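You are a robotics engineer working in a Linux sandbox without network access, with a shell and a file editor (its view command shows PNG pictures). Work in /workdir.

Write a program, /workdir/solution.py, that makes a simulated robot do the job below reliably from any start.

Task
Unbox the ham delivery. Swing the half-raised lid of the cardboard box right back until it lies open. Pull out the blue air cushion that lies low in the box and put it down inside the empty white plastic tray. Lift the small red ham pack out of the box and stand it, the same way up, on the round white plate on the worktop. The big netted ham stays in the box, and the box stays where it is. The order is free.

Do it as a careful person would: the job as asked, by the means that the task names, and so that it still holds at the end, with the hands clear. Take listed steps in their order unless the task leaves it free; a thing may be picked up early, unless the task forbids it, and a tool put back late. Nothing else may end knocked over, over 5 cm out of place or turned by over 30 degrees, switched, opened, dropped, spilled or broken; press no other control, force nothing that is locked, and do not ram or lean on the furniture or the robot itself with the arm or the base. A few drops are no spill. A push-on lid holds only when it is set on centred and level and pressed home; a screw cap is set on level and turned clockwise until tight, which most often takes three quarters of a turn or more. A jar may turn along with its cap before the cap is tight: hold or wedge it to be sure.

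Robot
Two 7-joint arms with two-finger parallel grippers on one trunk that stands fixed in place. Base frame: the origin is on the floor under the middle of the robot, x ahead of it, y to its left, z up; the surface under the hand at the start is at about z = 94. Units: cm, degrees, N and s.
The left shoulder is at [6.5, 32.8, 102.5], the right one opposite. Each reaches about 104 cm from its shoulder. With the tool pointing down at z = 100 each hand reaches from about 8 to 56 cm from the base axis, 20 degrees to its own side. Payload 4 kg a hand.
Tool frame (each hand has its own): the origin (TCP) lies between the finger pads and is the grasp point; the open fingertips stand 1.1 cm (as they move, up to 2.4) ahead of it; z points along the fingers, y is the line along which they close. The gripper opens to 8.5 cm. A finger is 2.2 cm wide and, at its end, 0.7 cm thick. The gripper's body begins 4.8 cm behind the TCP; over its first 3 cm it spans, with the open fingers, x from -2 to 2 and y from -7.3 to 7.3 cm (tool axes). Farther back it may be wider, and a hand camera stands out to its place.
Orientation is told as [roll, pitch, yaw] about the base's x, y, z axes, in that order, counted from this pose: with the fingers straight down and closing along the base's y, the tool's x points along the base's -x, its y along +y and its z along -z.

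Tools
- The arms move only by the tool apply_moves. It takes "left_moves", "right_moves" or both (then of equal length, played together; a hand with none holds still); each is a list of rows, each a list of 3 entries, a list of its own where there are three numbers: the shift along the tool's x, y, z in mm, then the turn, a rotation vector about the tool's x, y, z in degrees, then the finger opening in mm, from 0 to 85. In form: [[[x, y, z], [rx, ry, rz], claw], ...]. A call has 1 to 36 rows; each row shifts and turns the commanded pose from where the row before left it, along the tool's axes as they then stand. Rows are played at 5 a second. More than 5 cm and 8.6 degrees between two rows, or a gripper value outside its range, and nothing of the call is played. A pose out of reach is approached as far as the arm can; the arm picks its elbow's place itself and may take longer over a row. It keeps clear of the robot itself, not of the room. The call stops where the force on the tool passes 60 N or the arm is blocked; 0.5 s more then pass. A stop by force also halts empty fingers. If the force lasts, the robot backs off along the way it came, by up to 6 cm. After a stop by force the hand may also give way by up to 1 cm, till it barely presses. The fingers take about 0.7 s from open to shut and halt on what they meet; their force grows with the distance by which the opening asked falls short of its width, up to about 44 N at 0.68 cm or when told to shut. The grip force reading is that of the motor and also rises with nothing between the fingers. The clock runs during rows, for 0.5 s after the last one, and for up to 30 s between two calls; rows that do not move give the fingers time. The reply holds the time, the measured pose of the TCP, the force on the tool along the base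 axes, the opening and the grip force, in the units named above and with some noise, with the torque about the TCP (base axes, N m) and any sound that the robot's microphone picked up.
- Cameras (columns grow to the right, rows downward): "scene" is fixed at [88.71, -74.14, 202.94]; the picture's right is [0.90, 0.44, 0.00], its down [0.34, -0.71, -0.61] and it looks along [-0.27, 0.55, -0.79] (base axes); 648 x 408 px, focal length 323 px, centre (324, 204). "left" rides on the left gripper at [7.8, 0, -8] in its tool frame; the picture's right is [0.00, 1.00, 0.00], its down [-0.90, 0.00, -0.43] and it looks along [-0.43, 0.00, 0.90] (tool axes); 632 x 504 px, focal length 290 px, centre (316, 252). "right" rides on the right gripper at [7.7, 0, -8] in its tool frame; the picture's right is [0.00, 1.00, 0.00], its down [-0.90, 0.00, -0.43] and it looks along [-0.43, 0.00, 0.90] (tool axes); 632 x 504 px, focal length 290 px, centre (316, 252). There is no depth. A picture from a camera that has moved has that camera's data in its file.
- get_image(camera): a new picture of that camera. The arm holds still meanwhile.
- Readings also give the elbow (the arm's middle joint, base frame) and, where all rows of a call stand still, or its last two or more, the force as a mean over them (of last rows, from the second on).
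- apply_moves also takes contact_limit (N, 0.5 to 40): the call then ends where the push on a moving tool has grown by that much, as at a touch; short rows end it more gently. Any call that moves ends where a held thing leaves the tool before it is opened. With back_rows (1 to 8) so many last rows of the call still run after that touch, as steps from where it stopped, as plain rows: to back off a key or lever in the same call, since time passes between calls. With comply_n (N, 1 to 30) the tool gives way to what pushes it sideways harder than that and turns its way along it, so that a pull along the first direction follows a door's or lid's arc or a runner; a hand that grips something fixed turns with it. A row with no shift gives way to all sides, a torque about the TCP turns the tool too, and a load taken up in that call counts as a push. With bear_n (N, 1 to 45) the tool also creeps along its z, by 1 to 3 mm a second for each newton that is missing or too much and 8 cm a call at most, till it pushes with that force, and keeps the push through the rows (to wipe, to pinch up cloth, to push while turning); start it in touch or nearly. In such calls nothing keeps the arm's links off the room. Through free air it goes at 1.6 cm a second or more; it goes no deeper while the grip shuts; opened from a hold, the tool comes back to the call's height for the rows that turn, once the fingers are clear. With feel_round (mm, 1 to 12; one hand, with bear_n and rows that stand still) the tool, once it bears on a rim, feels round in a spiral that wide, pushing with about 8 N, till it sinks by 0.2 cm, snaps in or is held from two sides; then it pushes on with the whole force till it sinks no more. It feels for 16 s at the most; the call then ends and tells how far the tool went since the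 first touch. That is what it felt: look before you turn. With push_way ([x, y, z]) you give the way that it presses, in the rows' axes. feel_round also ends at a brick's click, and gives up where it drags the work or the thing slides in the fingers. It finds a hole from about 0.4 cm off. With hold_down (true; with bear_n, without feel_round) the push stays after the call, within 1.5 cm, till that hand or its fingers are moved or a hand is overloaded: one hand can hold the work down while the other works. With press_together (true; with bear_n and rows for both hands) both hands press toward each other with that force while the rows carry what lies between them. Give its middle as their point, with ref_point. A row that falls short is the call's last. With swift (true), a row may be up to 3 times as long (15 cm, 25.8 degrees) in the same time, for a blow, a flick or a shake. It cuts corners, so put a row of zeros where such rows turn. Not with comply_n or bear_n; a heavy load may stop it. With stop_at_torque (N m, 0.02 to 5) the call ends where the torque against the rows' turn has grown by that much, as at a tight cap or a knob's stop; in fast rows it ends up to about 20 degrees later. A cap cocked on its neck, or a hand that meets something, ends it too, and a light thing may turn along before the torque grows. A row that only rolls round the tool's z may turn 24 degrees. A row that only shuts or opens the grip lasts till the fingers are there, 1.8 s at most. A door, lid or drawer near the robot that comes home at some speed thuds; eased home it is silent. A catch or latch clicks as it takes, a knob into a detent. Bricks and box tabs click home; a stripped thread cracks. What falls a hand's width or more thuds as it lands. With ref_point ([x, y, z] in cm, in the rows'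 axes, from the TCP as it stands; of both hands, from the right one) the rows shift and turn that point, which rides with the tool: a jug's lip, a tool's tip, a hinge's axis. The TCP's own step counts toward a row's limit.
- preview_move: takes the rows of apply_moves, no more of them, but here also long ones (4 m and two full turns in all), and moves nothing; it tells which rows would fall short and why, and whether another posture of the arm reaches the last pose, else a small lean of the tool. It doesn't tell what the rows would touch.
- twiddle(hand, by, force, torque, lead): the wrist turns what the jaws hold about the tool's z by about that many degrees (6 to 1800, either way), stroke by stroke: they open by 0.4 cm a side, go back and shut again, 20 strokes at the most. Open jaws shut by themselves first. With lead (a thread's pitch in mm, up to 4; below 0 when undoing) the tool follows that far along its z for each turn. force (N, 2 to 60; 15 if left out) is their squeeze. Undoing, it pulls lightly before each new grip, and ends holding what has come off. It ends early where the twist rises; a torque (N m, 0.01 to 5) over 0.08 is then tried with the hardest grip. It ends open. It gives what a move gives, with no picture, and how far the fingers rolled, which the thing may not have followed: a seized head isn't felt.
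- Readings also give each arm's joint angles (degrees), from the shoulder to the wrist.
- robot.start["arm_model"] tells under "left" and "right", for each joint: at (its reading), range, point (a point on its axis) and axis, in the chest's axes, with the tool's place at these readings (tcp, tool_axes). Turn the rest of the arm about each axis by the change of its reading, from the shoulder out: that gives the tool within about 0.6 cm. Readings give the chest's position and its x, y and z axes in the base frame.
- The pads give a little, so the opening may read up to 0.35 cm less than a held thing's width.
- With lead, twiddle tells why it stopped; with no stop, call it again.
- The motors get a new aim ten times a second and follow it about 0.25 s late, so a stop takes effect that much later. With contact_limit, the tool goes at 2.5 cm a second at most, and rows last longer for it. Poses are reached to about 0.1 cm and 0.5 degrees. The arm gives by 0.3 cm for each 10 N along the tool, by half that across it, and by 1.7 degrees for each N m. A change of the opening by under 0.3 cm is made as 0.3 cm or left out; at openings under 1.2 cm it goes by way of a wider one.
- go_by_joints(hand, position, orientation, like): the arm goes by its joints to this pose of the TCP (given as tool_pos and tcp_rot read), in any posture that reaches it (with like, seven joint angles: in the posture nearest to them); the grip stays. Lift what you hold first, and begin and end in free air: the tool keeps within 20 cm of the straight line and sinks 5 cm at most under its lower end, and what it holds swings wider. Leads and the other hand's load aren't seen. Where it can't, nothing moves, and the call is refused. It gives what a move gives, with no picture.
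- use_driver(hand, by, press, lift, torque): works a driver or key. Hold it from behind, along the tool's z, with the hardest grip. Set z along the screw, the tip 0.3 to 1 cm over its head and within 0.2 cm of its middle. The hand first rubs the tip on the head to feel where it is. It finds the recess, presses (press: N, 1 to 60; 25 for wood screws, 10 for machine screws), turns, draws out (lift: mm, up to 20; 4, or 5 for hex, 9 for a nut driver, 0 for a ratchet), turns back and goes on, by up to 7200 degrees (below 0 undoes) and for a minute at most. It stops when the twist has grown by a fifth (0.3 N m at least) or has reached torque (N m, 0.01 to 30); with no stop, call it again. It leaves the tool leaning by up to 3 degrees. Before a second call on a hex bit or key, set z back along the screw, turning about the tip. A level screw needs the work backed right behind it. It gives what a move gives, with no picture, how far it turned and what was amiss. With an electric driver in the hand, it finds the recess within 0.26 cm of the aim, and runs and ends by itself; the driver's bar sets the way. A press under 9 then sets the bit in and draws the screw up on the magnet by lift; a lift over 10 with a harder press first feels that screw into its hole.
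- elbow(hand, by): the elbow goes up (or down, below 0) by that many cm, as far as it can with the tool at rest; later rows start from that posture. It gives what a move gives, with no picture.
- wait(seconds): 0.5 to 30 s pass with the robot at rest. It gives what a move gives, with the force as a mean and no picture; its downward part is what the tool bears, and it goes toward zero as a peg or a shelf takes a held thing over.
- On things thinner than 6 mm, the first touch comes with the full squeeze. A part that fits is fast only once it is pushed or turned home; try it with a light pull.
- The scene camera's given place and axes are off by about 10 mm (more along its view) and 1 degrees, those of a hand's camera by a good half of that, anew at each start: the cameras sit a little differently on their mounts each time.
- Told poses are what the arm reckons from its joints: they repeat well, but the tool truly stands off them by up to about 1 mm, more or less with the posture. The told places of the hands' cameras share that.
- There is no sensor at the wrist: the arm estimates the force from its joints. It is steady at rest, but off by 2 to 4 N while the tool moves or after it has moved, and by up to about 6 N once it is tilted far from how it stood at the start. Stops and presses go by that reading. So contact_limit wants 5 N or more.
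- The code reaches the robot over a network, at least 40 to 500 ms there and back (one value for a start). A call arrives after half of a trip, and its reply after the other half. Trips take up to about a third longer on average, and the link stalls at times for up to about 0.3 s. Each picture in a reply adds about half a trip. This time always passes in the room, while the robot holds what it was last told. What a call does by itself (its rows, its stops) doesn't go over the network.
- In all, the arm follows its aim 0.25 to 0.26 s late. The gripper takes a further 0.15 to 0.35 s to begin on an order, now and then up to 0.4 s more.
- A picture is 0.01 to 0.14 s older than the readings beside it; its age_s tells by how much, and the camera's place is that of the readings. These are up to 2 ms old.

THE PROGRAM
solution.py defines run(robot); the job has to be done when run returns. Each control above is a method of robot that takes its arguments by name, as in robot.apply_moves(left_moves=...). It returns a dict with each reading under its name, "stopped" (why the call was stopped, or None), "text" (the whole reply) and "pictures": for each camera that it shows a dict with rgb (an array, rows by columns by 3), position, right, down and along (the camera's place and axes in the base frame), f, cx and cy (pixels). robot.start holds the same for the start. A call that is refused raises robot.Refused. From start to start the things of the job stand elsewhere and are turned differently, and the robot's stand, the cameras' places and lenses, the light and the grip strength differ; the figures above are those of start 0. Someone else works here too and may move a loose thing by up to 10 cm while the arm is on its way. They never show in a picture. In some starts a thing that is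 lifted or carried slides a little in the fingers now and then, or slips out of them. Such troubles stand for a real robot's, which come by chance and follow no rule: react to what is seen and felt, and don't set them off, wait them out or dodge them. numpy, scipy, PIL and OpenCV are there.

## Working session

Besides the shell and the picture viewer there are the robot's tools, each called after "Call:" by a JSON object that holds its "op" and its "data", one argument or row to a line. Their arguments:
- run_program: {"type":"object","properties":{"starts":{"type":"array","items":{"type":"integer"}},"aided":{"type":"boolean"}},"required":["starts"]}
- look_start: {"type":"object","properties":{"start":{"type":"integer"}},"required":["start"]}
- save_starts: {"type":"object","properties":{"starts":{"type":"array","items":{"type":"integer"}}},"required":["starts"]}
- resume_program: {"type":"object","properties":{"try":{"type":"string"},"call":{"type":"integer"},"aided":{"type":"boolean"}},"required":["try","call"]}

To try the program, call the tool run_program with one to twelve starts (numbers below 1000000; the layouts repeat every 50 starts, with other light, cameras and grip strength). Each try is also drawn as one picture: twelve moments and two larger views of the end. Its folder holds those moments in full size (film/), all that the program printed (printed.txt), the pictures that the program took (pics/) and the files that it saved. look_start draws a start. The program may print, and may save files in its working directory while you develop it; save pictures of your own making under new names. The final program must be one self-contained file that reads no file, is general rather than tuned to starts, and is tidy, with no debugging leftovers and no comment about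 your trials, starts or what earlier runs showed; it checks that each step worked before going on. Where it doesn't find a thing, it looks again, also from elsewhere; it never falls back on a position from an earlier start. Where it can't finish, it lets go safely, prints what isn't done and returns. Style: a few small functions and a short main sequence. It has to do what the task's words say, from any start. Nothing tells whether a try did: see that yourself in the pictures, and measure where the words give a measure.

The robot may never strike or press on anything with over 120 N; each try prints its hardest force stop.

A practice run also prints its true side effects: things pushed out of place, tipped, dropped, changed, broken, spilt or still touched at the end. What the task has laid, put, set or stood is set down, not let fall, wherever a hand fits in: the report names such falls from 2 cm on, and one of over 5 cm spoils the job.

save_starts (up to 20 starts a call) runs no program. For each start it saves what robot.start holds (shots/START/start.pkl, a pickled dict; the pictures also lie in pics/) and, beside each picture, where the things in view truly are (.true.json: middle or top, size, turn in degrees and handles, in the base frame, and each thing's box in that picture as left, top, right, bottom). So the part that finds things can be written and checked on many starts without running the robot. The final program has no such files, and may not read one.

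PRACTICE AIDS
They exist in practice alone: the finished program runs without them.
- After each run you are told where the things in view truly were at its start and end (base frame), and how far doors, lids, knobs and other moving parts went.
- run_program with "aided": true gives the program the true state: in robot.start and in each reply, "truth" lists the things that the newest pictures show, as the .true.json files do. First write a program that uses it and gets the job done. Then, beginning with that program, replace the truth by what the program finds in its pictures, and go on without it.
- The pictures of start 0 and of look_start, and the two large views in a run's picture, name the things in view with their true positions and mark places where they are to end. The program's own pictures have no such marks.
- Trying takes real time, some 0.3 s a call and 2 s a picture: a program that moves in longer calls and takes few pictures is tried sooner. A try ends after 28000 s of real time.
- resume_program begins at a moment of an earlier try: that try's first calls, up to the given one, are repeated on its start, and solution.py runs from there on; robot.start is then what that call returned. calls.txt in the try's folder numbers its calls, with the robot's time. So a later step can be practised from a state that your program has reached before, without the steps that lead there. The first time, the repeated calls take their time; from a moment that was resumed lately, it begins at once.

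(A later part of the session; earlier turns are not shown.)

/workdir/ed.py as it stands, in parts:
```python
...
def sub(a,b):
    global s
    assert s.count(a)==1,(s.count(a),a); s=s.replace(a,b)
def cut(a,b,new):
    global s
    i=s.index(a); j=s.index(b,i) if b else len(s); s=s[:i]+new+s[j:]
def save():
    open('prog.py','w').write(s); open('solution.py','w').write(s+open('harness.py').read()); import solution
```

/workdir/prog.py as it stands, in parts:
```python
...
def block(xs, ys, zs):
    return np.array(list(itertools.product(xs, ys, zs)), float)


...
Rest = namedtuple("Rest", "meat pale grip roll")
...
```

```bash
cd /workdir && cat -n prog.py
```

```text
     1	"""Unbox the ham delivery: open the lid, lay the air cushion in the tray, stand the ham pack on the plate.
     2	
     3	Things are found by fitting the outline of a simple model to the colour edges in a picture.
     4	A thing's place is [x, y, z, yaw, rest], where rest tells which side it rests on (0 is upright).
     5	A hand's pose is (position, axes). All is in cm and degrees, in the base frame.
     6	"""
     7	import itertools
     8	from collections import namedtuple
     9	from contextlib import suppress
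    10	
    11	import cv2
    12	import numpy as np
    13	from scipy.spatial.transform import Rotation
    14	from scipy.stats import gmean
    15	
    16	
    17	class Setback(Exception):
    18	    """A step did not go as planned."""
    19	
    20	
    21	# ---------------------------------------------------------------- geometry
    22	
    23	X, Y, Z = np.eye(3)
    24	
    25	
    26	def turn(axis, degrees):
    27	    return Rotation.from_rotvec(axis / np.linalg.norm(axis) * degrees, degrees=True).as_matrix()
    28	
    29	
    30	def frame(z, y):
    31	    """Axes with the given z, and with y as near as it can be to the given one."""
    32	    x = np.cross(y, z)
    33	    axes = np.column_stack([x, np.cross(z, x), z])
    34	    return axes / np.linalg.norm(axes, axis=0)
    35	
    36	
    37	def at(place, offset):
    38	    """The point that lies at this offset in a thing's own axes."""
    39	    return place[:3] + turn(Z, place[3]) @ offset
    40	
    41	
    42	def seen_from(place, points):
    43	    """The points in a thing's own axes."""
    44	    return (points - place[:3]) @ turn(Z, place[3])
    45	
    46	
    47	def wrapped(degrees):
    48	    return (degrees + 180) % 360 - 180
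    49	
    50	
    51	def above(point):
    52	    return np.array([*point[:2], CLEAR])
    53	
    54	
    55	def apart(one, other):
    56	    return np.linalg.norm(one[:2] - other[:2])
    57	
    58	
    59	def block(xs, ys, zs):
    60	    return np.array(list(itertools.product(xs, ys, zs)), float)
    61	
    62	
    63	WORKTOP = 94.0
    64	CLEAR = 121.0                             # at this height a hand and its load pass over the box
    65	ON_PLATE = np.array([0, 0, 0.6, 0, 0])
    66	SHOULDER = np.array([6.5, -32.8, 102.5])
    67	DOWN = np.diag([-1.0, 1.0, -1.0])         # the tool's axes at orientation [0, 0, 0]
    68	ACROSS = turn(Z, -90) @ DOWN              # fingers down and closing along x, camera on the left
    69	LOOKOUT = np.array([25, 45, 122]), turn(Z, -25) @ turn(Y, -50) @ DOWN    # the left hand watches the lid from here
    70	CIRCLE = np.array([turn(Z, angle)[:2, 0] for angle in range(7, 360, 15)], "f4")
    71	
    72	
    73	def reachable(position, axes):
    74	    """Whether the right arm gets there, going by the wrist's distance and its bend."""
    75	    to_wrist = position - 31 * axes[:, 2] - SHOULDER
    76	    reach = np.linalg.norm(to_wrist)
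    77	    slant = np.arccos(np.clip((31.4 ** 2 + reach ** 2 - 42.1 ** 2) / (2 * 31.4 * reach), -1, 1))
    78	    return reach < 72.5 and np.degrees(np.arccos(to_wrist @ axes[:, 2] / reach) - slant) < 112
    79	
    80	
    81	def lean(point, axes, offset=(0, 0, 0)):
    82	    """The pose that has the point at this offset in the tool, leaning outward as far as reach demands."""
    83	    for angle in range(60):
    84	        leaning = turn(np.cross(point - SHOULDER, Z), angle) @ axes
    85	        if reachable(point - leaning @ offset, leaning):
    86	            return point - leaning @ offset, leaning
    87	    raise Setback("a place is out of reach")
    88	
    89	
    90	def overlook(place, distance=28):
    91	    """A pose above everything from which the hand camera sees this place clear of the fingers."""
    92	    return lean(np.array([*place[:2], WORKTOP + 3]), turn(X, 10) @ ACROSS, (-0.7, 0, distance))
    93	
    94	
    95	def backed(pose, distance):
    96	    position, axes = pose
    97	    return position - distance * axes[:, 2], axes
    98	
    99	
   100	def spin(axes, other):
   101	    return Rotation.from_matrix(axes.T @ other).as_rotvec(degrees=True)
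   102	
   103	
   104	def stepped(poses, step):
   105	    """The straight path through the poses, in steps that fit into one row."""
   106	    path = [poses[0]]
   107	    for (start, axes), (end, end_axes) in zip(poses, poses[1:]):
   108	        whole = spin(axes, end_axes)
   109	        count = int(max(np.linalg.norm(end - start) / step, np.linalg.norm(whole) / 7)) + 1
   110	        path += [(start + share * (end - start), axes @ Rotation.from_rotvec(share * whole, degrees=True).as_matrix())
   111	                 for share in np.arange(1, count + 1) / count]
   112	    return path
   113	
   114	
   115	# ---------------------------------------------------------------- seeing
   116	
   117	def grey(r, g, b):
   118	    return np.minimum(b - r, 0) / 0.2
   119	
   120	
   121	def card(r, g, b):
   122	    return np.clip(g - b - 0.6 * (r - g), 0, 0.6) / 0.2
   123	
   124	
   125	def ochre(r, g, b):
   126	    return np.clip(g - b - 1.3 * (r - g), -0.3, 0.2) / 0.15
   127	
   128	
   129	def blue(r, g, b):
   130	    return np.clip(b - r, -0.3, 0.4) / 0.4
   131	
   132	
   133	def red(r, g, b):
   134	    return np.clip(r + b - 2 * g, -0.2, 0.2) / 0.25
   135	
   136	
   137	def cream(r, g, b):
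   138	    return (2 * g - b) / 0.5
   139	
   140	
   141	def tinted(picture, tint):
   142	    """How strongly each pixel shows the tint, whatever its brightness."""
   143	    return tint(*np.log(cv2.GaussianBlur(picture["rgb"].astype("f4"), (0, 0), 0.8) + 10).transpose(2, 0, 1))
   144	
   145	
   146	def outlines(picture, part, places):
   147	    """The corners, in pixels, of a convex part's outline at each of the places."""
   148	    turns = Rotation.from_rotvec(places[:, 3:] * Z, degrees=True).as_matrix()
   149	    points = part @ turns.transpose(0, 2, 1) + places[:, None, :3] - picture["position"]
   150	    local = points @ np.column_stack([picture["right"], picture["down"], picture["along"]])
   151	    pixels = picture["f"] * local[..., :2] / np.maximum(local[..., 2:], 1) + [picture["cx"] - 0.5, picture["cy"] - 0.5]
   152	    return np.take_along_axis(pixels, (pixels @ CIRCLE.T).argmax(1)[..., None], 1).astype("f4")
   153	
   154	
   155	def contrast(picture, tint, parts, places, blur):
   156	    """For each place, how much stronger the tint is just inside the parts' outlines than just outside."""
   157	    distance = np.linalg.norm(places[:, :3].mean(0) + parts[0].mean(0) - picture["position"])
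   158	    width = max(4, blur * picture["f"] / distance)
   159	    tint = cv2.blur(tint, (int(width) | 1,) * 2)
   160	    total = seen = 0
   161	    for part in parts:
   162	        corners = outlines(picture, part, places)
   163	        sides = np.roll(corners, -1, 1) - corners
   164	        lengths = np.linalg.norm(sides, axis=2).repeat(8, 1)
   165	        outward = sides[..., ::-1].repeat(8, 1) * np.float32([width, -width]) / (lengths[..., None] + 1e-6)
   166	        spots = corners[:, :, None] + sides[:, :, None] * np.linspace(0.06, 0.94, 8, dtype="f4")[:, None]
   167	        inner, outer = (cv2.remap(tint, spots.reshape(outward.shape) + way * outward, None, cv2.INTER_LINEAR,
   168	                                  borderValue=np.nan) for way in (-1, 1))
   169	        total += np.nansum(np.tanh(inner - outer) * lengths, 1)
   170	        seen += np.sum(np.isfinite(inner - outer) * lengths, 1)
   171	    return total / (seen.mean() + 1)
   172	
   173	
   174	def search(views, guess, span, blur):
   175	    """Scatter places around the guess, and close in on the one whose outlines fit all of the views best."""
   176	    random = np.random.default_rng(0)
   177	    low, high = np.subtract(guess, span), np.add(guess, span)
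   178	    radius = max(np.linalg.norm(part[:, :2], axis=1).max() for _, _, parts in views for part in parts)
   179	    step = blur * np.array([1, 1, 1, 60 / radius])
   180	    groups = random.uniform(low, high, (int(np.clip(np.prod(1 + (high - low) / step), 400, 15000)), 1, 4))
   181	    for stage, keep in enumerate((64, 32, 16, 8, 4, 2, 1, 1)):
   182	        fineness = 0.65 ** stage
   183	        scores = gmean([np.maximum(contrast(*view, groups.reshape(-1, 4), blur * fineness), 0.001) for view in views])
   184	        scores = scores.reshape(groups.shape[:2])
   185	        order = np.argsort(-scores.max(1))[:keep]
   186	        best = groups[order, scores.argmax(1)[order]]
   187	        groups = np.clip(best[:, None] + 0.6 * fineness * step * random.normal(size=(keep, 768 // keep, 4)), low, high)
   188	        groups[:, 0] = best
   189	    return best[0], scores.max()
   190	
   191	
   192	def fit(pictures, thing, guess):
   193	    """The place near the guess where the thing fits the pictures best, and how well it fits there."""
   194	    fits = [search([(picture, tinted(picture, tint), parts) for picture in pictures for tint, parts in look.items()],
   195	                   guess[:4], thing.span, thing.blur) for look in thing.looks]
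   196	    rest = np.argmax([score for _, score in fits])
   197	    return np.append(fits[rest][0], rest), fits[rest][1]
   198	
   199	
   200	# ---------------------------------------------------------------- the things
   201	
   202	# looks: for each rest, the convex parts that show each tint, with the origin under the middle; blur: the coarsest
   203	# search step; least: the contrast that counts as seen; span: how far around a guess it is looked for.
   204	Thing = namedtuple("Thing", "name looks blur least span")
   205	
   206	HINGE = np.array([0, 15.5, 14.5])
   207	FLAPS = [np.array([[32.4, -2.8, 1], [32.2, -36.8, -2.2], [31.3, -42.4, -4.9], [33.3, -40.9, -8.9], [34.4, -30.9, -11.2],
   208	                   [33.1, -2.4, -12.5]]) * (side, 1, 1) for side in (-1, 1)]
   209	CUSHION_ENDS = [np.array([[-2.1, -11.3, 0], [3.2, -12.3, 13.6], [-2.1, -4.5, 1.7], [1.9, -4.4, 8.4], [-1.9, -9.2, 6], [2.6, -8.9, 5.5]]),
   210	                np.array([[-3.1, 13.9, 1.5], [3.5, 12.4, 14.2], [-2.5, 3.9, 2.2], [1.3, 5.3, 10.4], [-2.1, 8.1, 5.7], [1.9, 7.5, 5.8]])]
   211	CUSHION_MIDDLE = np.vstack([CUSHION_ENDS[0][2:4], CUSHION_ENDS[1][2:4], [[-2.4, -0.5, 6.1], [1.6, 0.5, 5.3]]])
   212	BODY = block((-31.7, 31.7), (-15.4, 15.4), (0, 14.3))
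   213	TUB = block((-20, 20), (-11.3, 11.3), (0, 4))
   214	
   215	# The pack upright, then on each of its four sides with its top towards +y: its red part, its pale part,
   216	# where it is gripped, and the roll at which the fingers lie flat on it.
   217	Rest = namedtuple("Rest", "meat pale grip roll")
   218	RESTS = [
   219	    Rest([[-2.9, -2.9, 2.6], [2.8, -3.1, 2.2], [2.7, 3, 5.8], [-2.1, 4, 7], [-2.3, -4.4, 7.3], [2.9, -3.4, 6.6],
   220	          [3.1, 2.7, 9.2], [-2.7, 3.9, 8.1], [-2.4, -3.1, 10.9], [3.2, -3, 8.9], [0.2, 2.5, 10.3], [-2.2, 4.4, 10]],
   221	         [], (-0.15, -0.1, 6.9), -7),
   222	    Rest([[-3, -2.5, 4.5], [-1.3, -2.5, 7.8], [-3.7, 4.2, 0.1], [-1.3, 5.3, 6], [3.4, -1, 6.8], [3.9, -2.7, 6],
   223	          [2.2, 3.5, 0.1], [4.1, 3.8, 5.7]],
   224	         [[-0.1, -4.9, 6.3], [-0.1, 1, 7.6], [3.8, -4.6, 5.8], [2.6, 0.6, 6.7]], (0, 0, 4.7), 9),
   225	    Rest([[-3.4, 0.8, 0.7], [-1.4, 0.7, 7.5], [-3.1, 4.4, 2.3], [-3.1, 1.2, 6.9], [2.6, 4.6, 0], [3, 2, 8.1], [2.7, 4.6, 8.1]],
   226	         [[-3.2, -5.1, 3.6], [-0.9, -5.5, 4.8], [-3.5, -0.6, 3.4], [-3, 0.8, 7], [3.8, 0.6, 4.6], [3.1, -5.3, 5.6],
   227	          [1.2, -5.8, 1.4], [2.9, 1.8, 8.1]], (0, 0, 4.6), 0),
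   228	    Rest([[-3.5, 3.2, 6.6], [2.6, 3.9, 6.9], [3.7, 1.4, 4.2], [-2, -3.3, 6.4], [-3.5, -3.2, 5.5], [-3.2, 3.9, 3.8],
   229	          [3.2, 4.1, 0], [-3.8, 2.1, 4.4]],
   230	         [[3.1, 1.1, 5.4], [3.7, 0.7, 4.5], [2.6, -5.2, 5.1], [-3.6, -4.4, 5.4], [-1.8, -5.9, 5.5]], (0, -2.6, 3.6), 0),
   231	    Rest([[-1.9, 4.4, 7.1], [3.4, 3.5, 5.7], [-4.3, 3.5, 4.3], [0, -2.7, 6.3], [3.3, -2.5, 5.9], [-3.4, 4.9, 4.6],
   232	          [2.8, 5.5, 5.6], [3.9, 1.7, 2.1]],
   233	         [[-3.6, 2, 6.8], [-4.3, 3, 4.4], [-4.1, -4.8, 4.7], [2.6, -3.3, 7.4], [1.5, -5.5, 5.8]], (0, -2.8, 3.8), 0)]
   234	PACK_LOOKS = [{tint: [np.array(part)] for tint, part in [(red, rest.meat), (cream, rest.pale)] if part} for rest in RESTS]
   235	
   236	FINGERS = Thing("fingers", [{grey: [block((-1.1, 1.1), (4.45 * side, 5.3 * side), (-2.6, 1.2)) for side in (-1, 1)]}],
   237	                0.3, 0.2, (1.8, 1.5, 1.8, 0))
   238	BOX = Thing("box", [{ochre: [BODY]}], 1, 0.3, (7, 7, 0, 5))
   239	HALF_OPEN_BOX = BOX._replace(looks=[{ochre: [BODY, np.vstack(FLAPS) @ turn(X, -70).T + HINGE]}])
   240	OPEN_LID = Thing("open lid", [{card: [flap @ turn(X, -198).T + HINGE for flap in FLAPS]}], 1, 0.22, (4, 4, 1, 4))
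   241	TRAY = Thing("tray", [{grey: [TUB]}], 2, 0.45, (14, 14, 0, 40))
   242	PLATE = Thing("plate", [{grey: [np.column_stack([9.95 * CIRCLE, np.full(24, 1.9)])]}], 1.5, 0.42, (20, 20, 0, 0))
   243	CUSHION = Thing("cushion", [{blue: [*CUSHION_ENDS, CUSHION_MIDDLE]}], 1.5, 0.25, (12, 10, 0, 20))
   244	PACK = Thing("ham pack", PACK_LOOKS, 1, 0.37, (12, 12, 0, 180))
   245	
   246	HAND = np.vstack([block((-1.1, 1.1), (-5.3, 5.3), (0, -2.5)), block((-2, 2), (-7.3, 7.3), (-4.8, -7.8)),
   247	                  block((-5, 5), (-4, 4), (-8.5, -11)), block((6, 9.8), (-2.2, 2.2), (-6.5,))])
   248	
   249	
   250	# ---------------------------------------------------------------- the arm
   251	
   252	class Arm:
   253	    def __init__(self, robot, side):
   254	        self.robot, self.side = robot, side
   255	        self.claw, self.taken_at = 85, None
   256	        self.finger_views, self.mount_error = [], np.zeros(3)
   257	        self.note(robot.start)
   258	
   259	    def note(self, reply):
   260	        self.position = np.array(reply[f"{self.side}_tool_pos"])
   261	        self.axes = Rotation.from_euler("xyz", reply[f"{self.side}_tcp_rot"], degrees=True).as_matrix() @ DOWN
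   262	        self.gap = reply[f"{self.side}_finger_gap"]
   263	        if reply.get("stopped"):
   264	            raise Setback(reply["stopped"])
   265	
   266	    @property
   267	    def holding(self):
   268	        return self.gap > 0.8 and 10 * self.gap - self.claw > 2
   269	
   270	    def follow(self, path, **options):
   271	        """Play the path as rows, and make sure that the hand got to its end."""
   272	        rows = [[(10 * axes.T @ (end - start)).tolist(), spin(axes, end_axes).tolist(), self.claw]
   273	                for (start, axes), (end, end_axes) in zip(path, path[1:])]
   274	        for first in range(0, len(rows), 36):
   275	            self.note(self.robot.apply_moves(**{f"{self.side}_moves": rows[first:first + 36]}, **options))
   276	        if np.linalg.norm(self.position - path[-1][0]) > 1.5:
   277	            raise Setback("the hand fell short of its aim")
   278	
   279	    def move(self, *poses, step=3.5, **options):
   280	        """Go through the poses in straight lines, leaning where reach demands it."""
   281	        here, *way = stepped([(self.position, self.axes), *poses], step)
   282	        self.follow(stepped([here, *(lean(*pose) for pose in way)], step), **options)
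   283	
   284	    def go_home(self):
   285	        """Take up the posture, elbow high, from which the right arm reaches all of the work."""
   286	        self.note(self.robot.go_by_joints(hand=self.side, position=[34, -45, 124], orientation=[0, 0, -90],
   287	                                          like=[-20, 0, 0, 85, 0, 90, 70]))
   288	
   289	    def grip(self, opening):
   290	        self.claw = opening
   291	        self.follow([(self.position, self.axes)] * 5)
   292	
   293	    def rise(self):
   294	        if self.position[2] < CLEAR - 2:
   295	            self.move((above(self.position), self.axes), step=1.5)
   296	
   297	    def look(self):
   298	        """A picture from the hand camera, whose place on its mount is corrected by where it sees the open fingers."""
   299	        picture = dict(self.robot.get_image(camera=self.side)["pictures"][self.side])
   300	        if self.gap > 8.4 and len(self.finger_views) < 5:
   301	            in_tool = {way: self.axes.T @ picture[way] for way in ("right", "down", "along")}
   302	            self.finger_views.append({**picture, **in_tool, "position": self.axes.T @ (picture["position"] - self.position)})
   303	            self.mount_error = fit(self.finger_views, FINGERS, np.zeros(4))[0][:3]
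   304	        picture["position"] = picture["position"] - self.axes @ self.mount_error
   305	        return picture
   306	
   307	
   308	# ---------------------------------------------------------------- finding and handling
   309	
   310	def find(arm, thing, guesses, viewpoint=overlook, within=6):
   311	    """Look at one guessed place after another, and follow the thing until it is where it was expected."""
   312	    for guess in guesses:
   313	        for _ in range(4):
   314	            arm.move(viewpoint(guess), step=2.5)
   315	            place, score = fit([arm.look()], thing, guess)
   316	            if score < thing.least:
   317	                break
   318	            if apart(place, guess) < within and place[4] == guess[4]:
   319	                return place
   320	            guess = place
   321	    raise Setback(f"the {thing.name} was not found")
   322	
   323	
   324	def around(place, distance=10):
   325	    return [place + distance * np.array([x, y, 0, 0, 0]) for x, y in [(0, 0), (0, -1), (0, 1), (-1, 0), (1, 0)]]
   326	
   327	
   328	def over_worktop():
   329	    return [np.array([x, y, WORKTOP, 0, 0]) for x, y in [(40, -10), (40, -35), (62, -45), (40, 10)]]
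   330	
   331	
   332	def over_box(box, *spots):
   333	    return [np.array([*at(box, (x, y, 0.4)), box[3], 0]) for x, y in spots]
   334	
   335	
   336	def from_scene(robot, thing):
   337	    """A first, rough place for a large thing, from the fixed camera."""
   338	    picture = robot.get_image(camera="scene")["pictures"]["scene"]
   339	    return fit([picture], thing._replace(blur=3, span=(35, 45, 0, 30)), (65, -20, WORKTOP, 0))[0]
   340	
   341	
   342	def take(arm, pose, opening, *way_up):
   343	    """Slide the open fingers over a thing, close them to the opening and lift it; it has to stay in the grip."""
   344	    arm.move(backed(pose, 6))
   345	    arm.move(pose, step=1, contact_limit=8)
   346	    arm.grip(opening)
   347	    while 45 < arm.claw > 10 * arm.gap - 5:
   348	        arm.grip(arm.claw - 5)
   349	    arm.taken_at, width = pose, arm.gap
   350	    if not arm.holding or 10 * width > opening + 30:
   351	        raise Setback("the grip missed")
   352	    arm.move(*way_up, step=1.5)
   353	    if not arm.holding or arm.gap < width - 0.3:
   354	        raise Setback("the thing slid in the fingers")
   355	
   356	
   357	def set_down(arm, pose):
   358	    """Lower the held thing until its support stops it."""
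   359	    position, axes = pose
   360	    arm.move((position + 6 * Z, axes), step=1.5)
   361	    for _ in range(4):
   362	        height = arm.position[2]
   363	        with suppress(Setback):
   364	            arm.move((position - 2 * Z, axes), step=0.4, contact_limit=6)
   365	        if height - arm.position[2] < 0.6 or not arm.holding:
   366	            break
   367	
   368	
   369	def let_go(arm):
   370	    arm.grip(min(85, 10 * arm.gap + 25))
   371	    arm.move(backed((arm.position, arm.axes), 6), step=1)
   372	
   373	
   374	# ---------------------------------------------------------------- the steps
   375	
   376	def find_box(arm):
   377	    def viewpoint(box):
   378	        return at(box, (-40, -22.5, 32)), turn(Z, box[3] - 25) @ turn(X, 50) @ ACROSS
   379	
   380	    return find(arm, BOX, around(from_scene(arm.robot, HALF_OPEN_BOX), 6), viewpoint, within=4)
   381	
   382	
   383	def open_lid(arm, watcher, box):
   384	    """Push the lid's inside round the hinge with the shut fingers until it falls back."""
   385	    axes = turn(Z, box[3]) @ frame(np.array([0.55, 0.8, -0.3]), -Z)
   386	    arc = [(at(box, HINGE + turn(X, -angle) @ (-16, -19, 0)), axes) for angle in range(50, 121, 10)]
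   387	    arm.claw = 0
   388	    arm.move((at(box, (-28, -20.5, 30)), axes))
   389	    arm.move(*arc, step=2)
   390	    arm.move(arc[1])
   391	    arm.claw = 85
   392	    arm.move(overlook(at(box, (-25, -5, 0))))
   393	    if fit([watcher.look()], OPEN_LID, box)[1] < OPEN_LID.least:
   394	        raise Setback("the lid does not lie open")
   395	
   396	
   397	def cushion_grip(cushion):
   398	    return at(cushion, (2.3, -9.2, 11.1)), turn(Z, cushion[3]) @ turn(Y, 8) @ turn(X, 30) @ ACROSS
   399	
   400	
   401	def over_tray(tray, tilt, sideways, height):
   402	    """The pose that holds the cushion along the tray, tilted from upright towards lying."""
   403	    axes = turn(Z, tray[3]) @ turn(Y, 5) @ turn(Z, -84) @ turn(Y, tilt + 8) @ turn(X, 30) @ ACROSS
   404	    return at(tray, (-5.2, sideways, height)), axes
   405	
   406	
   407	def cushion_in_tray(picture, tray):
   408	    is_blue = tinted(picture, blue) > 0.8
   409	    outline = outlines(picture, TUB, tray[None, :4])[0].astype("i4")
   410	    inside = cv2.fillConvexPoly(np.zeros(is_blue.shape, "u1"), outline, 1) > 0
   411	    return is_blue[inside].mean() > 0.18 and is_blue[~inside].sum() < 0.1 * is_blue[inside].sum()
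   412	
   413	
   414	def move_cushion(arm, box):
   415	    tray = find(arm, TRAY, [from_scene(arm.robot, TRAY), *over_worktop()])
   416	    cushion = find(arm, CUSHION, over_box(box, (-22, 0), (-10, -4), (-30, -6)))
   417	    arm.claw = 45
   418	    cushion = find(arm, CUSHION, [cushion], lambda place: (at(place, (2.5, -10, 21)), turn(X, 30) @ ACROSS), within=1.5)
   419	    take(arm, cushion_grip(cushion), 0, (at(cushion, (1.3, -10, 29)), turn(X, 30) @ ACROSS))
   420	    tray = find(arm, TRAY, around(tray), lambda place: overlook(place, 36))
   421	    arm.move(over_tray(tray, 10, 0, 28), step=2.5)
   422	    arm.move(over_tray(tray, 55, -2.8, 13), step=1.5)
   423	    arm.move(over_tray(tray, 55, -3, 8), step=1, contact_limit=8)
   424	    let_go(arm)
   425	    arm.move(over_tray(tray, 15, -5, 24))
   426	    arm.claw = 85
   427	    tray = find(arm, TRAY, around(tray))
   428	    if not cushion_in_tray(arm.look(), tray):
   429	        raise Setback("the cushion does not lie inside the tray")
   430	
   431	
   432	def room(pose, box):
   433	    """How far the open hand keeps from the box's walls and from the big ham."""
   434	    points = seen_from(box, pose[0] + HAND @ pose[1].T)
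   435	    outside = np.max(np.abs(points[:, :2]) - (31.4, 15.2), 1)
   436	    to_wall = np.maximum(np.sign(outside[:8].mean()) * outside, points[:, 2] - 14.3)
   437	    to_ham = 7 * (np.linalg.norm((points - (6, 3.8, 6.4)) / (24, 10.5, 6.6), axis=1) - 1)
   438	    return min(to_wall.min(), to_ham.min())
   439	
   440	
   441	def pack_grip(pack, box, pitch=0):
   442	    """A grip across the pack, as near to the wanted pitch as reach and room allow."""
   443	    rest, grips = RESTS[int(pack[4])], []
   444	    for flip, tip, roll in itertools.product((0, 180), range(-24, 25, 4), range(-28, 29, 4)):
   445	        axes = turn(Z, pack[3]) @ turn(Y, rest.roll + roll) @ turn(X, pitch + tip) @ turn(Z, flip) @ ACROSS
   446	        pose, yaw = (at(pack, rest.grip), axes), wrapped(pack[3] + flip)
   447	        if -170 < yaw < 60 and reachable(*pose):
   448	            grips.append((min(room(pose, box), 2) - np.hypot(tip, roll) / 20 - abs(yaw) / 200, pose))
   449	    if not grips:
   450	        raise Setback("the pack is out of reach")
   451	    return max(grips, key=lambda grip: grip[0])[1]
   452	
   453	
   454	def bring_to_plate(arm, pack, plate, box):
   455	    """Carry the pack to the plate and set it down as it rested; if it lies, then with its top to the left."""
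   456	    rest = RESTS[int(pack[4])]
   457	    position, axes = pack_grip(pack, box)
   458	    to_room = np.clip(at(box, (-17, -8, 0)) - position, -6, 6) * (1, 1, 0)
   459	    take(arm, (position, axes), 62, (position + to_room / 4 + 10 * Z, axes), (above(position + to_room), axes))
   460	    past_pack = (3 * rest.grip[1] - 11) * Y
   461	    plate = find(arm, PLATE, around(plate), lambda place: (above(place) + past_pack, ACROSS), within=3)
   462	    _, closing, along = (turn(Z, -pack[3]) @ axes).T
   463	    closing = turn(Y, rest.roll) @ X * np.sign(closing[0])
   464	    axes = turn(Z, 15) @ frame(along - along @ closing * closing, closing)
   465	    arm.move((above(plate), axes))
   466	    set_down(arm, (plate[:3] + rest.grip + (-0.3, 0, 0.6), axes))
   467	
   468	
   469	def stand_up(arm, pack, plate, box):
   470	    """Grip the lying pack slantwise from its top end, give it a quarter turn and stand it on the plate."""
   471	    rest = RESTS[int(pack[4])]
   472	    position, axes = pack_grip(pack, box, -25)
   473	    take(arm, (position, axes), 62, (position + 10 * Z, axes))
   474	    position = plate[:3] + turn(X, 90) @ rest.grip + (0, 3.5, 6.2)
   475	    axes = turn(X, 90) @ turn(Y, -rest.roll) @ turn(Z, -pack[3]) @ axes
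   476	    arm.move((position + 9 * Z, axes))
   477	    set_down(arm, (position, axes))
   478	
   479	
   480	def move_pack(arm, box):
   481	    """Go on until the pack is seen standing on the plate; one that has toppled takes two moves."""
   482	    in_box = over_box(box, (-12, -8), (-22, 2), (0, -8))
   483	    plate = find(arm, PLATE, over_worktop())
   484	    pack = find(arm, PACK, [*in_box, plate + ON_PLATE, *over_worktop()])
   485	    for _ in range(4):
   486	        pack = find(arm, PACK, [pack], lambda place: backed(pack_grip(place, box), 11), within=1)
   487	        lies_ready = pack[4] > 0 and apart(pack, plate) < 4 and abs(wrapped(pack[3])) < 35
   488	        (stand_up if lies_ready else bring_to_plate)(arm, pack, plate, box)
   489	        let_go(arm)
   490	        arm.rise()
   491	        plate = find(arm, PLATE, around(plate))
   492	        pack = find(arm, PACK, [plate + ON_PLATE, *over_worktop()])
   493	        if pack[4] == 0 and apart(pack, plate) < 4:
   494	            return
   495	    raise Setback("the pack does not stay standing on the plate")
   496	
   497	
   498	def back_off(arm):
   499	    """Put back whatever is still held, and get the open hand clear."""
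   500	    with suppress(Setback):
   501	        if arm.holding and np.linalg.norm(arm.position - arm.taken_at[0]) > 1:
   502	            arm.rise()
   503	            arm.move((above(arm.taken_at[0]), arm.taken_at[1]), step=2.5)
   504	            set_down(arm, arm.taken_at)
   505	    with suppress(Setback):
   506	        let_go(arm)
   507	    arm.rise()
   508	    arm.grip(85)
   509	    arm.go_home()
   510	
   511	
   512	def attempt(arm, task, step, *arguments):
   513	    """Do a step, starting it afresh after a setback; say so if it stays undone."""
   514	    for _ in range(5):
   515	        try:
   516	            step(arm, *arguments)
   517	            return True
   518	        except (Setback, arm.robot.Refused) as setback:
   519	            reason = setback
   520	            back_off(arm)
   521	    print(f"Not done: {task} ({reason}).")
   522	    return False
   523	
   524	
   525	def run(robot):
   526	    arm, watcher = Arm(robot, "right"), Arm(robot, "left")
   527	    try:
   528	        watcher.follow(stepped([(watcher.position, watcher.axes), LOOKOUT], 3.5))
   529	        arm.go_home()
   530	        box = find_box(arm)
   531	        if attempt(arm, "opening the lid", open_lid, watcher, box):
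   532	            attempt(arm, "laying the cushion in the tray", move_cushion, box)
   533	            attempt(arm, "standing the ham pack on the plate", move_pack, box)
   534	    except (Setback, robot.Refused) as setback:
   535	        print(f"The job is not finished: {setback}.")
```

```bash
cd /workdir && cat harness.py ed.py sm.py && ls
```

```text
# ================= practice harness (not part of the program) =================
import json as _json, time as _time, builtins as _b, traceback as _tb
_out=[]; _pics=[]; _T={}; _arms={}
def _log(*a): _out.append(" ".join(map(str,a)))
def print(*a): _log('PRINT',*a); _b.print(*a)
_r=lambda v,n=1: np.round(np.asarray(v,float),n).tolist()
_note=Arm.note
def _nt(s,r): s.reply=r; _arms[s.side]=s; _note(s,r)
Arm.note=_nt
_move=Arm.move
def _mv(s,*poses,**k):
    _arms[s.side]=s; e=''
    try: return _move(s,*poses,**k)
    except Exception as x: e='!! '+str(x)[:70]; raise
    finally:
        g=lambda n:s.reply[f'{s.side}_{n}']
        _log(f"t={s.reply['time']} {s.side[0]} p={_r(g('tool_pos'))} e={np.linalg.norm(s.position-poses[-1][0]):.1f} r={_r(g('tcp_rot'),0)} F={g('wrist_force')} gap={g('finger_gap')} gf={g('finger_force')} q={np.round(g('joint angles')).astype(int).tolist()}",e,*[l for l in s.reply['text'].split('\n') if 'sound' in l.lower() or 'thud' in l])
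Arm.move=_mv
_grip=Arm.grip
def _gr(s,o): _grip(s,o); _log(f"t={s.reply['time']} grip {o} gap={s.gap} F={s.reply[s.side+'_wrist_force']}")
Arm.grip=_gr
_home=Arm.go_home
def _hm(s): _arms[s.side]=s; _home(s); _log(f"t={s.reply['time']} home {s.side} q={_r(s.reply[s.side+'_joint angles'],0)}")
Arm.go_home=_hm
_fit=fit
def fit(pictures,thing,guess):
    t=_time.process_time(); p,s=_fit(pictures,thing,guess)
    key={'box':'box','tray':'cutlery tray','plate':'side plate','cushion':'short air cushion','ham pack':'small ham pack'}.get(thing.name)
    tr=_T.get(key,{}); tr={k:tr[k] for k in('centre','yaw','tilt') if k in tr}
    if thing.name!='fingers': _log(f"   FIT #{len(_pics)-1} {thing.name} {_r(p,2)} s={s:.2f} guess={_r(guess)} {_time.process_time()-t:.1f}s",tr or '')
    if _pics: _pics[-1].setdefault('fits',[]).append([thing.name,_r(p,3),float(s),_r(guess,3)]); _pics[-1]['mount']=_arms['right'].mount_error if 'right' in _arms else None
    return p,s
_init=Setback.__init__
def _si(s,*a): Exception.__init__(s,*a); _log('   SETBACK',*a)
Setback.__init__=_si
class _Robot:
    def __init__(s,r): s._r=r
    def __getattr__(s,k): return getattr(s._r,k)
    def get_image(s,camera):
        r=s._r.get_image(camera=camera); _T.update({t['name']:dict(t) for t in r.get('truth',[])})
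        a=_arms.get(camera); _pics.append(dict(label='',cam=camera,truth=dict(_T),p=a and a.position,R=a and a.axes,gap=a and a.gap)); return r
_run=run
def run(robot):
    try: (globals().get('_probe') or _run)(_Robot(robot))
    except Exception: _log(_tb.format_exc()); raise
    finally:
        open("log.txt","w").write("\n".join(_out)+"\n"); _json.dump(_pics,open('pics.json','w'),default=lambda o:np.asarray(o).tolist())
s=open('prog.py').read()
def sub(a,b):
    global s
    assert s.count(a)==1,(s.count(a),a); s=s.replace(a,b)
def cut(a,b,new):
    global s
    i=s.index(a); j=s.index(b,i) if b else len(s); s=s[:i]+new+s[j:]
def save():
    open('prog.py','w').write(s); open('solution.py','w').write(s+open('harness.py').read()); import solution
"""short summary of runs: sm.py prefix"""
import sys,glob,re,json,numpy as np
for r in sorted(glob.glob('runs/%s*'%sys.argv[1]),key=lambda r:int(r.split('start')[1])):
    try: L=open(r+'/log.txt').read().split('\n')
    except Exception as e: print(r,'no log'); continue
    P=json.load(open(r+'/pics.json')); o=[]
    key={'tray':'cutlery tray','plate':'side plate','cushion':'short air cushion','ham pack':'small ham pack','lying cushion':'short air cushion'}
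    for p in P:
        for n,pl,s,g in p.get('fits',[]):
            if n=='fingers' or p['cam']=='scene': continue
            t=p['truth'].get(key.get(n)); e=''
            if t: e='/%.1f'%np.linalg.norm(np.array(pl[:2])-t['centre'][:2])
            o.append(f"{n[:2]}{s:.2f}{e}".replace('0.','.'))
    print(r[5:],' '.join(o))
    for l in L:
        if ('!!' in l and 'force on the tool changed' not in l) or 'PRINT' in l or ('SETBACK' in l and 'stopped' not in l) or 'Error' in l or 'thud' in l: print('     ',re.sub(r' q=\[.*?\]','',l)[:170])
bx.py
bx2.py
cmpw.py
dr.py
ds.py
ed.py
ev.py
evl.py
harness.py
head.py
kin.py
lab.py
lg.sh
lib.py
ly.py
mk.py
mont.py
neg.py
opt.py
p1.py
p2.py
p3.py
p4.py
p5.py
p6.py
per.py
pics
pics.py
pr.sh
prog.py
rs.py
runs
shots
sm.py
solution.py
start0
t1.py
t10.py
t11.py
t12.py
t13.py
t14.py
t2.py
t3.py
t4.py
t5.py
t6.py
t7.py
t8.py
t9.py
tmp
tr.py
vw.py
x1.py
x10.py
x11.py
x12.py
x13.py
x14.py
x2.py
x3.py
x4.py
x5.py
x6.py
x7.py
x8.py
x9.py
zz.py
```

```bash
cd /workdir && cat > x15.py <<'EOF'
from ed import *
sub('''ON_PLATE = np.array([0, 0, 0.6, 0, 0])
''','''ON_PLATE = np.array([0, 0, 0.6, 0, 0])    # from the plate's place to that of a thing on it
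''')
cut('CUSHION_ENDS = [','CUSHION_MIDDLE','''CUSHION_ENDS = np.array([
    [[-2.1, -11.3, 0], [3.2, -12.3, 13.6], [-2.1, -4.5, 1.7], [1.9, -4.4, 8.4], [-1.9, -9.2, 6], [2.6, -8.9, 5.5]],
    [[-3.1, 13.9, 1.5], [3.5, 12.4, 14.2], [-2.5, 3.9, 2.2], [1.3, 5.3, 10.4], [-2.1, 8.1, 5.7], [1.9, 7.5, 5.8]]])
''')
sub('''    Rest([[-3.4, 0.8, 0.7], [-1.4, 0.7, 7.5], [-3.1, 4.4, 2.3], [-3.1, 1.2, 6.9], [2.6, 4.6, 0], [3, 2, 8.1], [2.7, 4.6, 8.1]],
''','''    Rest([[-3.4, 0.8, 0.7], [-1.4, 0.7, 7.5], [-3.1, 4.4, 2.3], [-3.1, 1.2, 6.9], [2.6, 4.6, 0], [3, 2, 8.1],
          [2.7, 4.6, 8.1]],
''')
sub('''HAND = np.vstack([block((-1.1, 1.1)''','''# Corners of the open hand in the tool's axes: the eight of the fingers, then body, wrist and camera.
HAND = np.vstack([block((-1.1, 1.1)''')
save()
EOF
python x15.py && awk 'length>122{print FILENAME": "FNR": "length}' prog.py; python -m pyflakes prog.py 2>&1 | head
```

```text
prog.py: 305: 125
python3.13: No module named pyflakes
```

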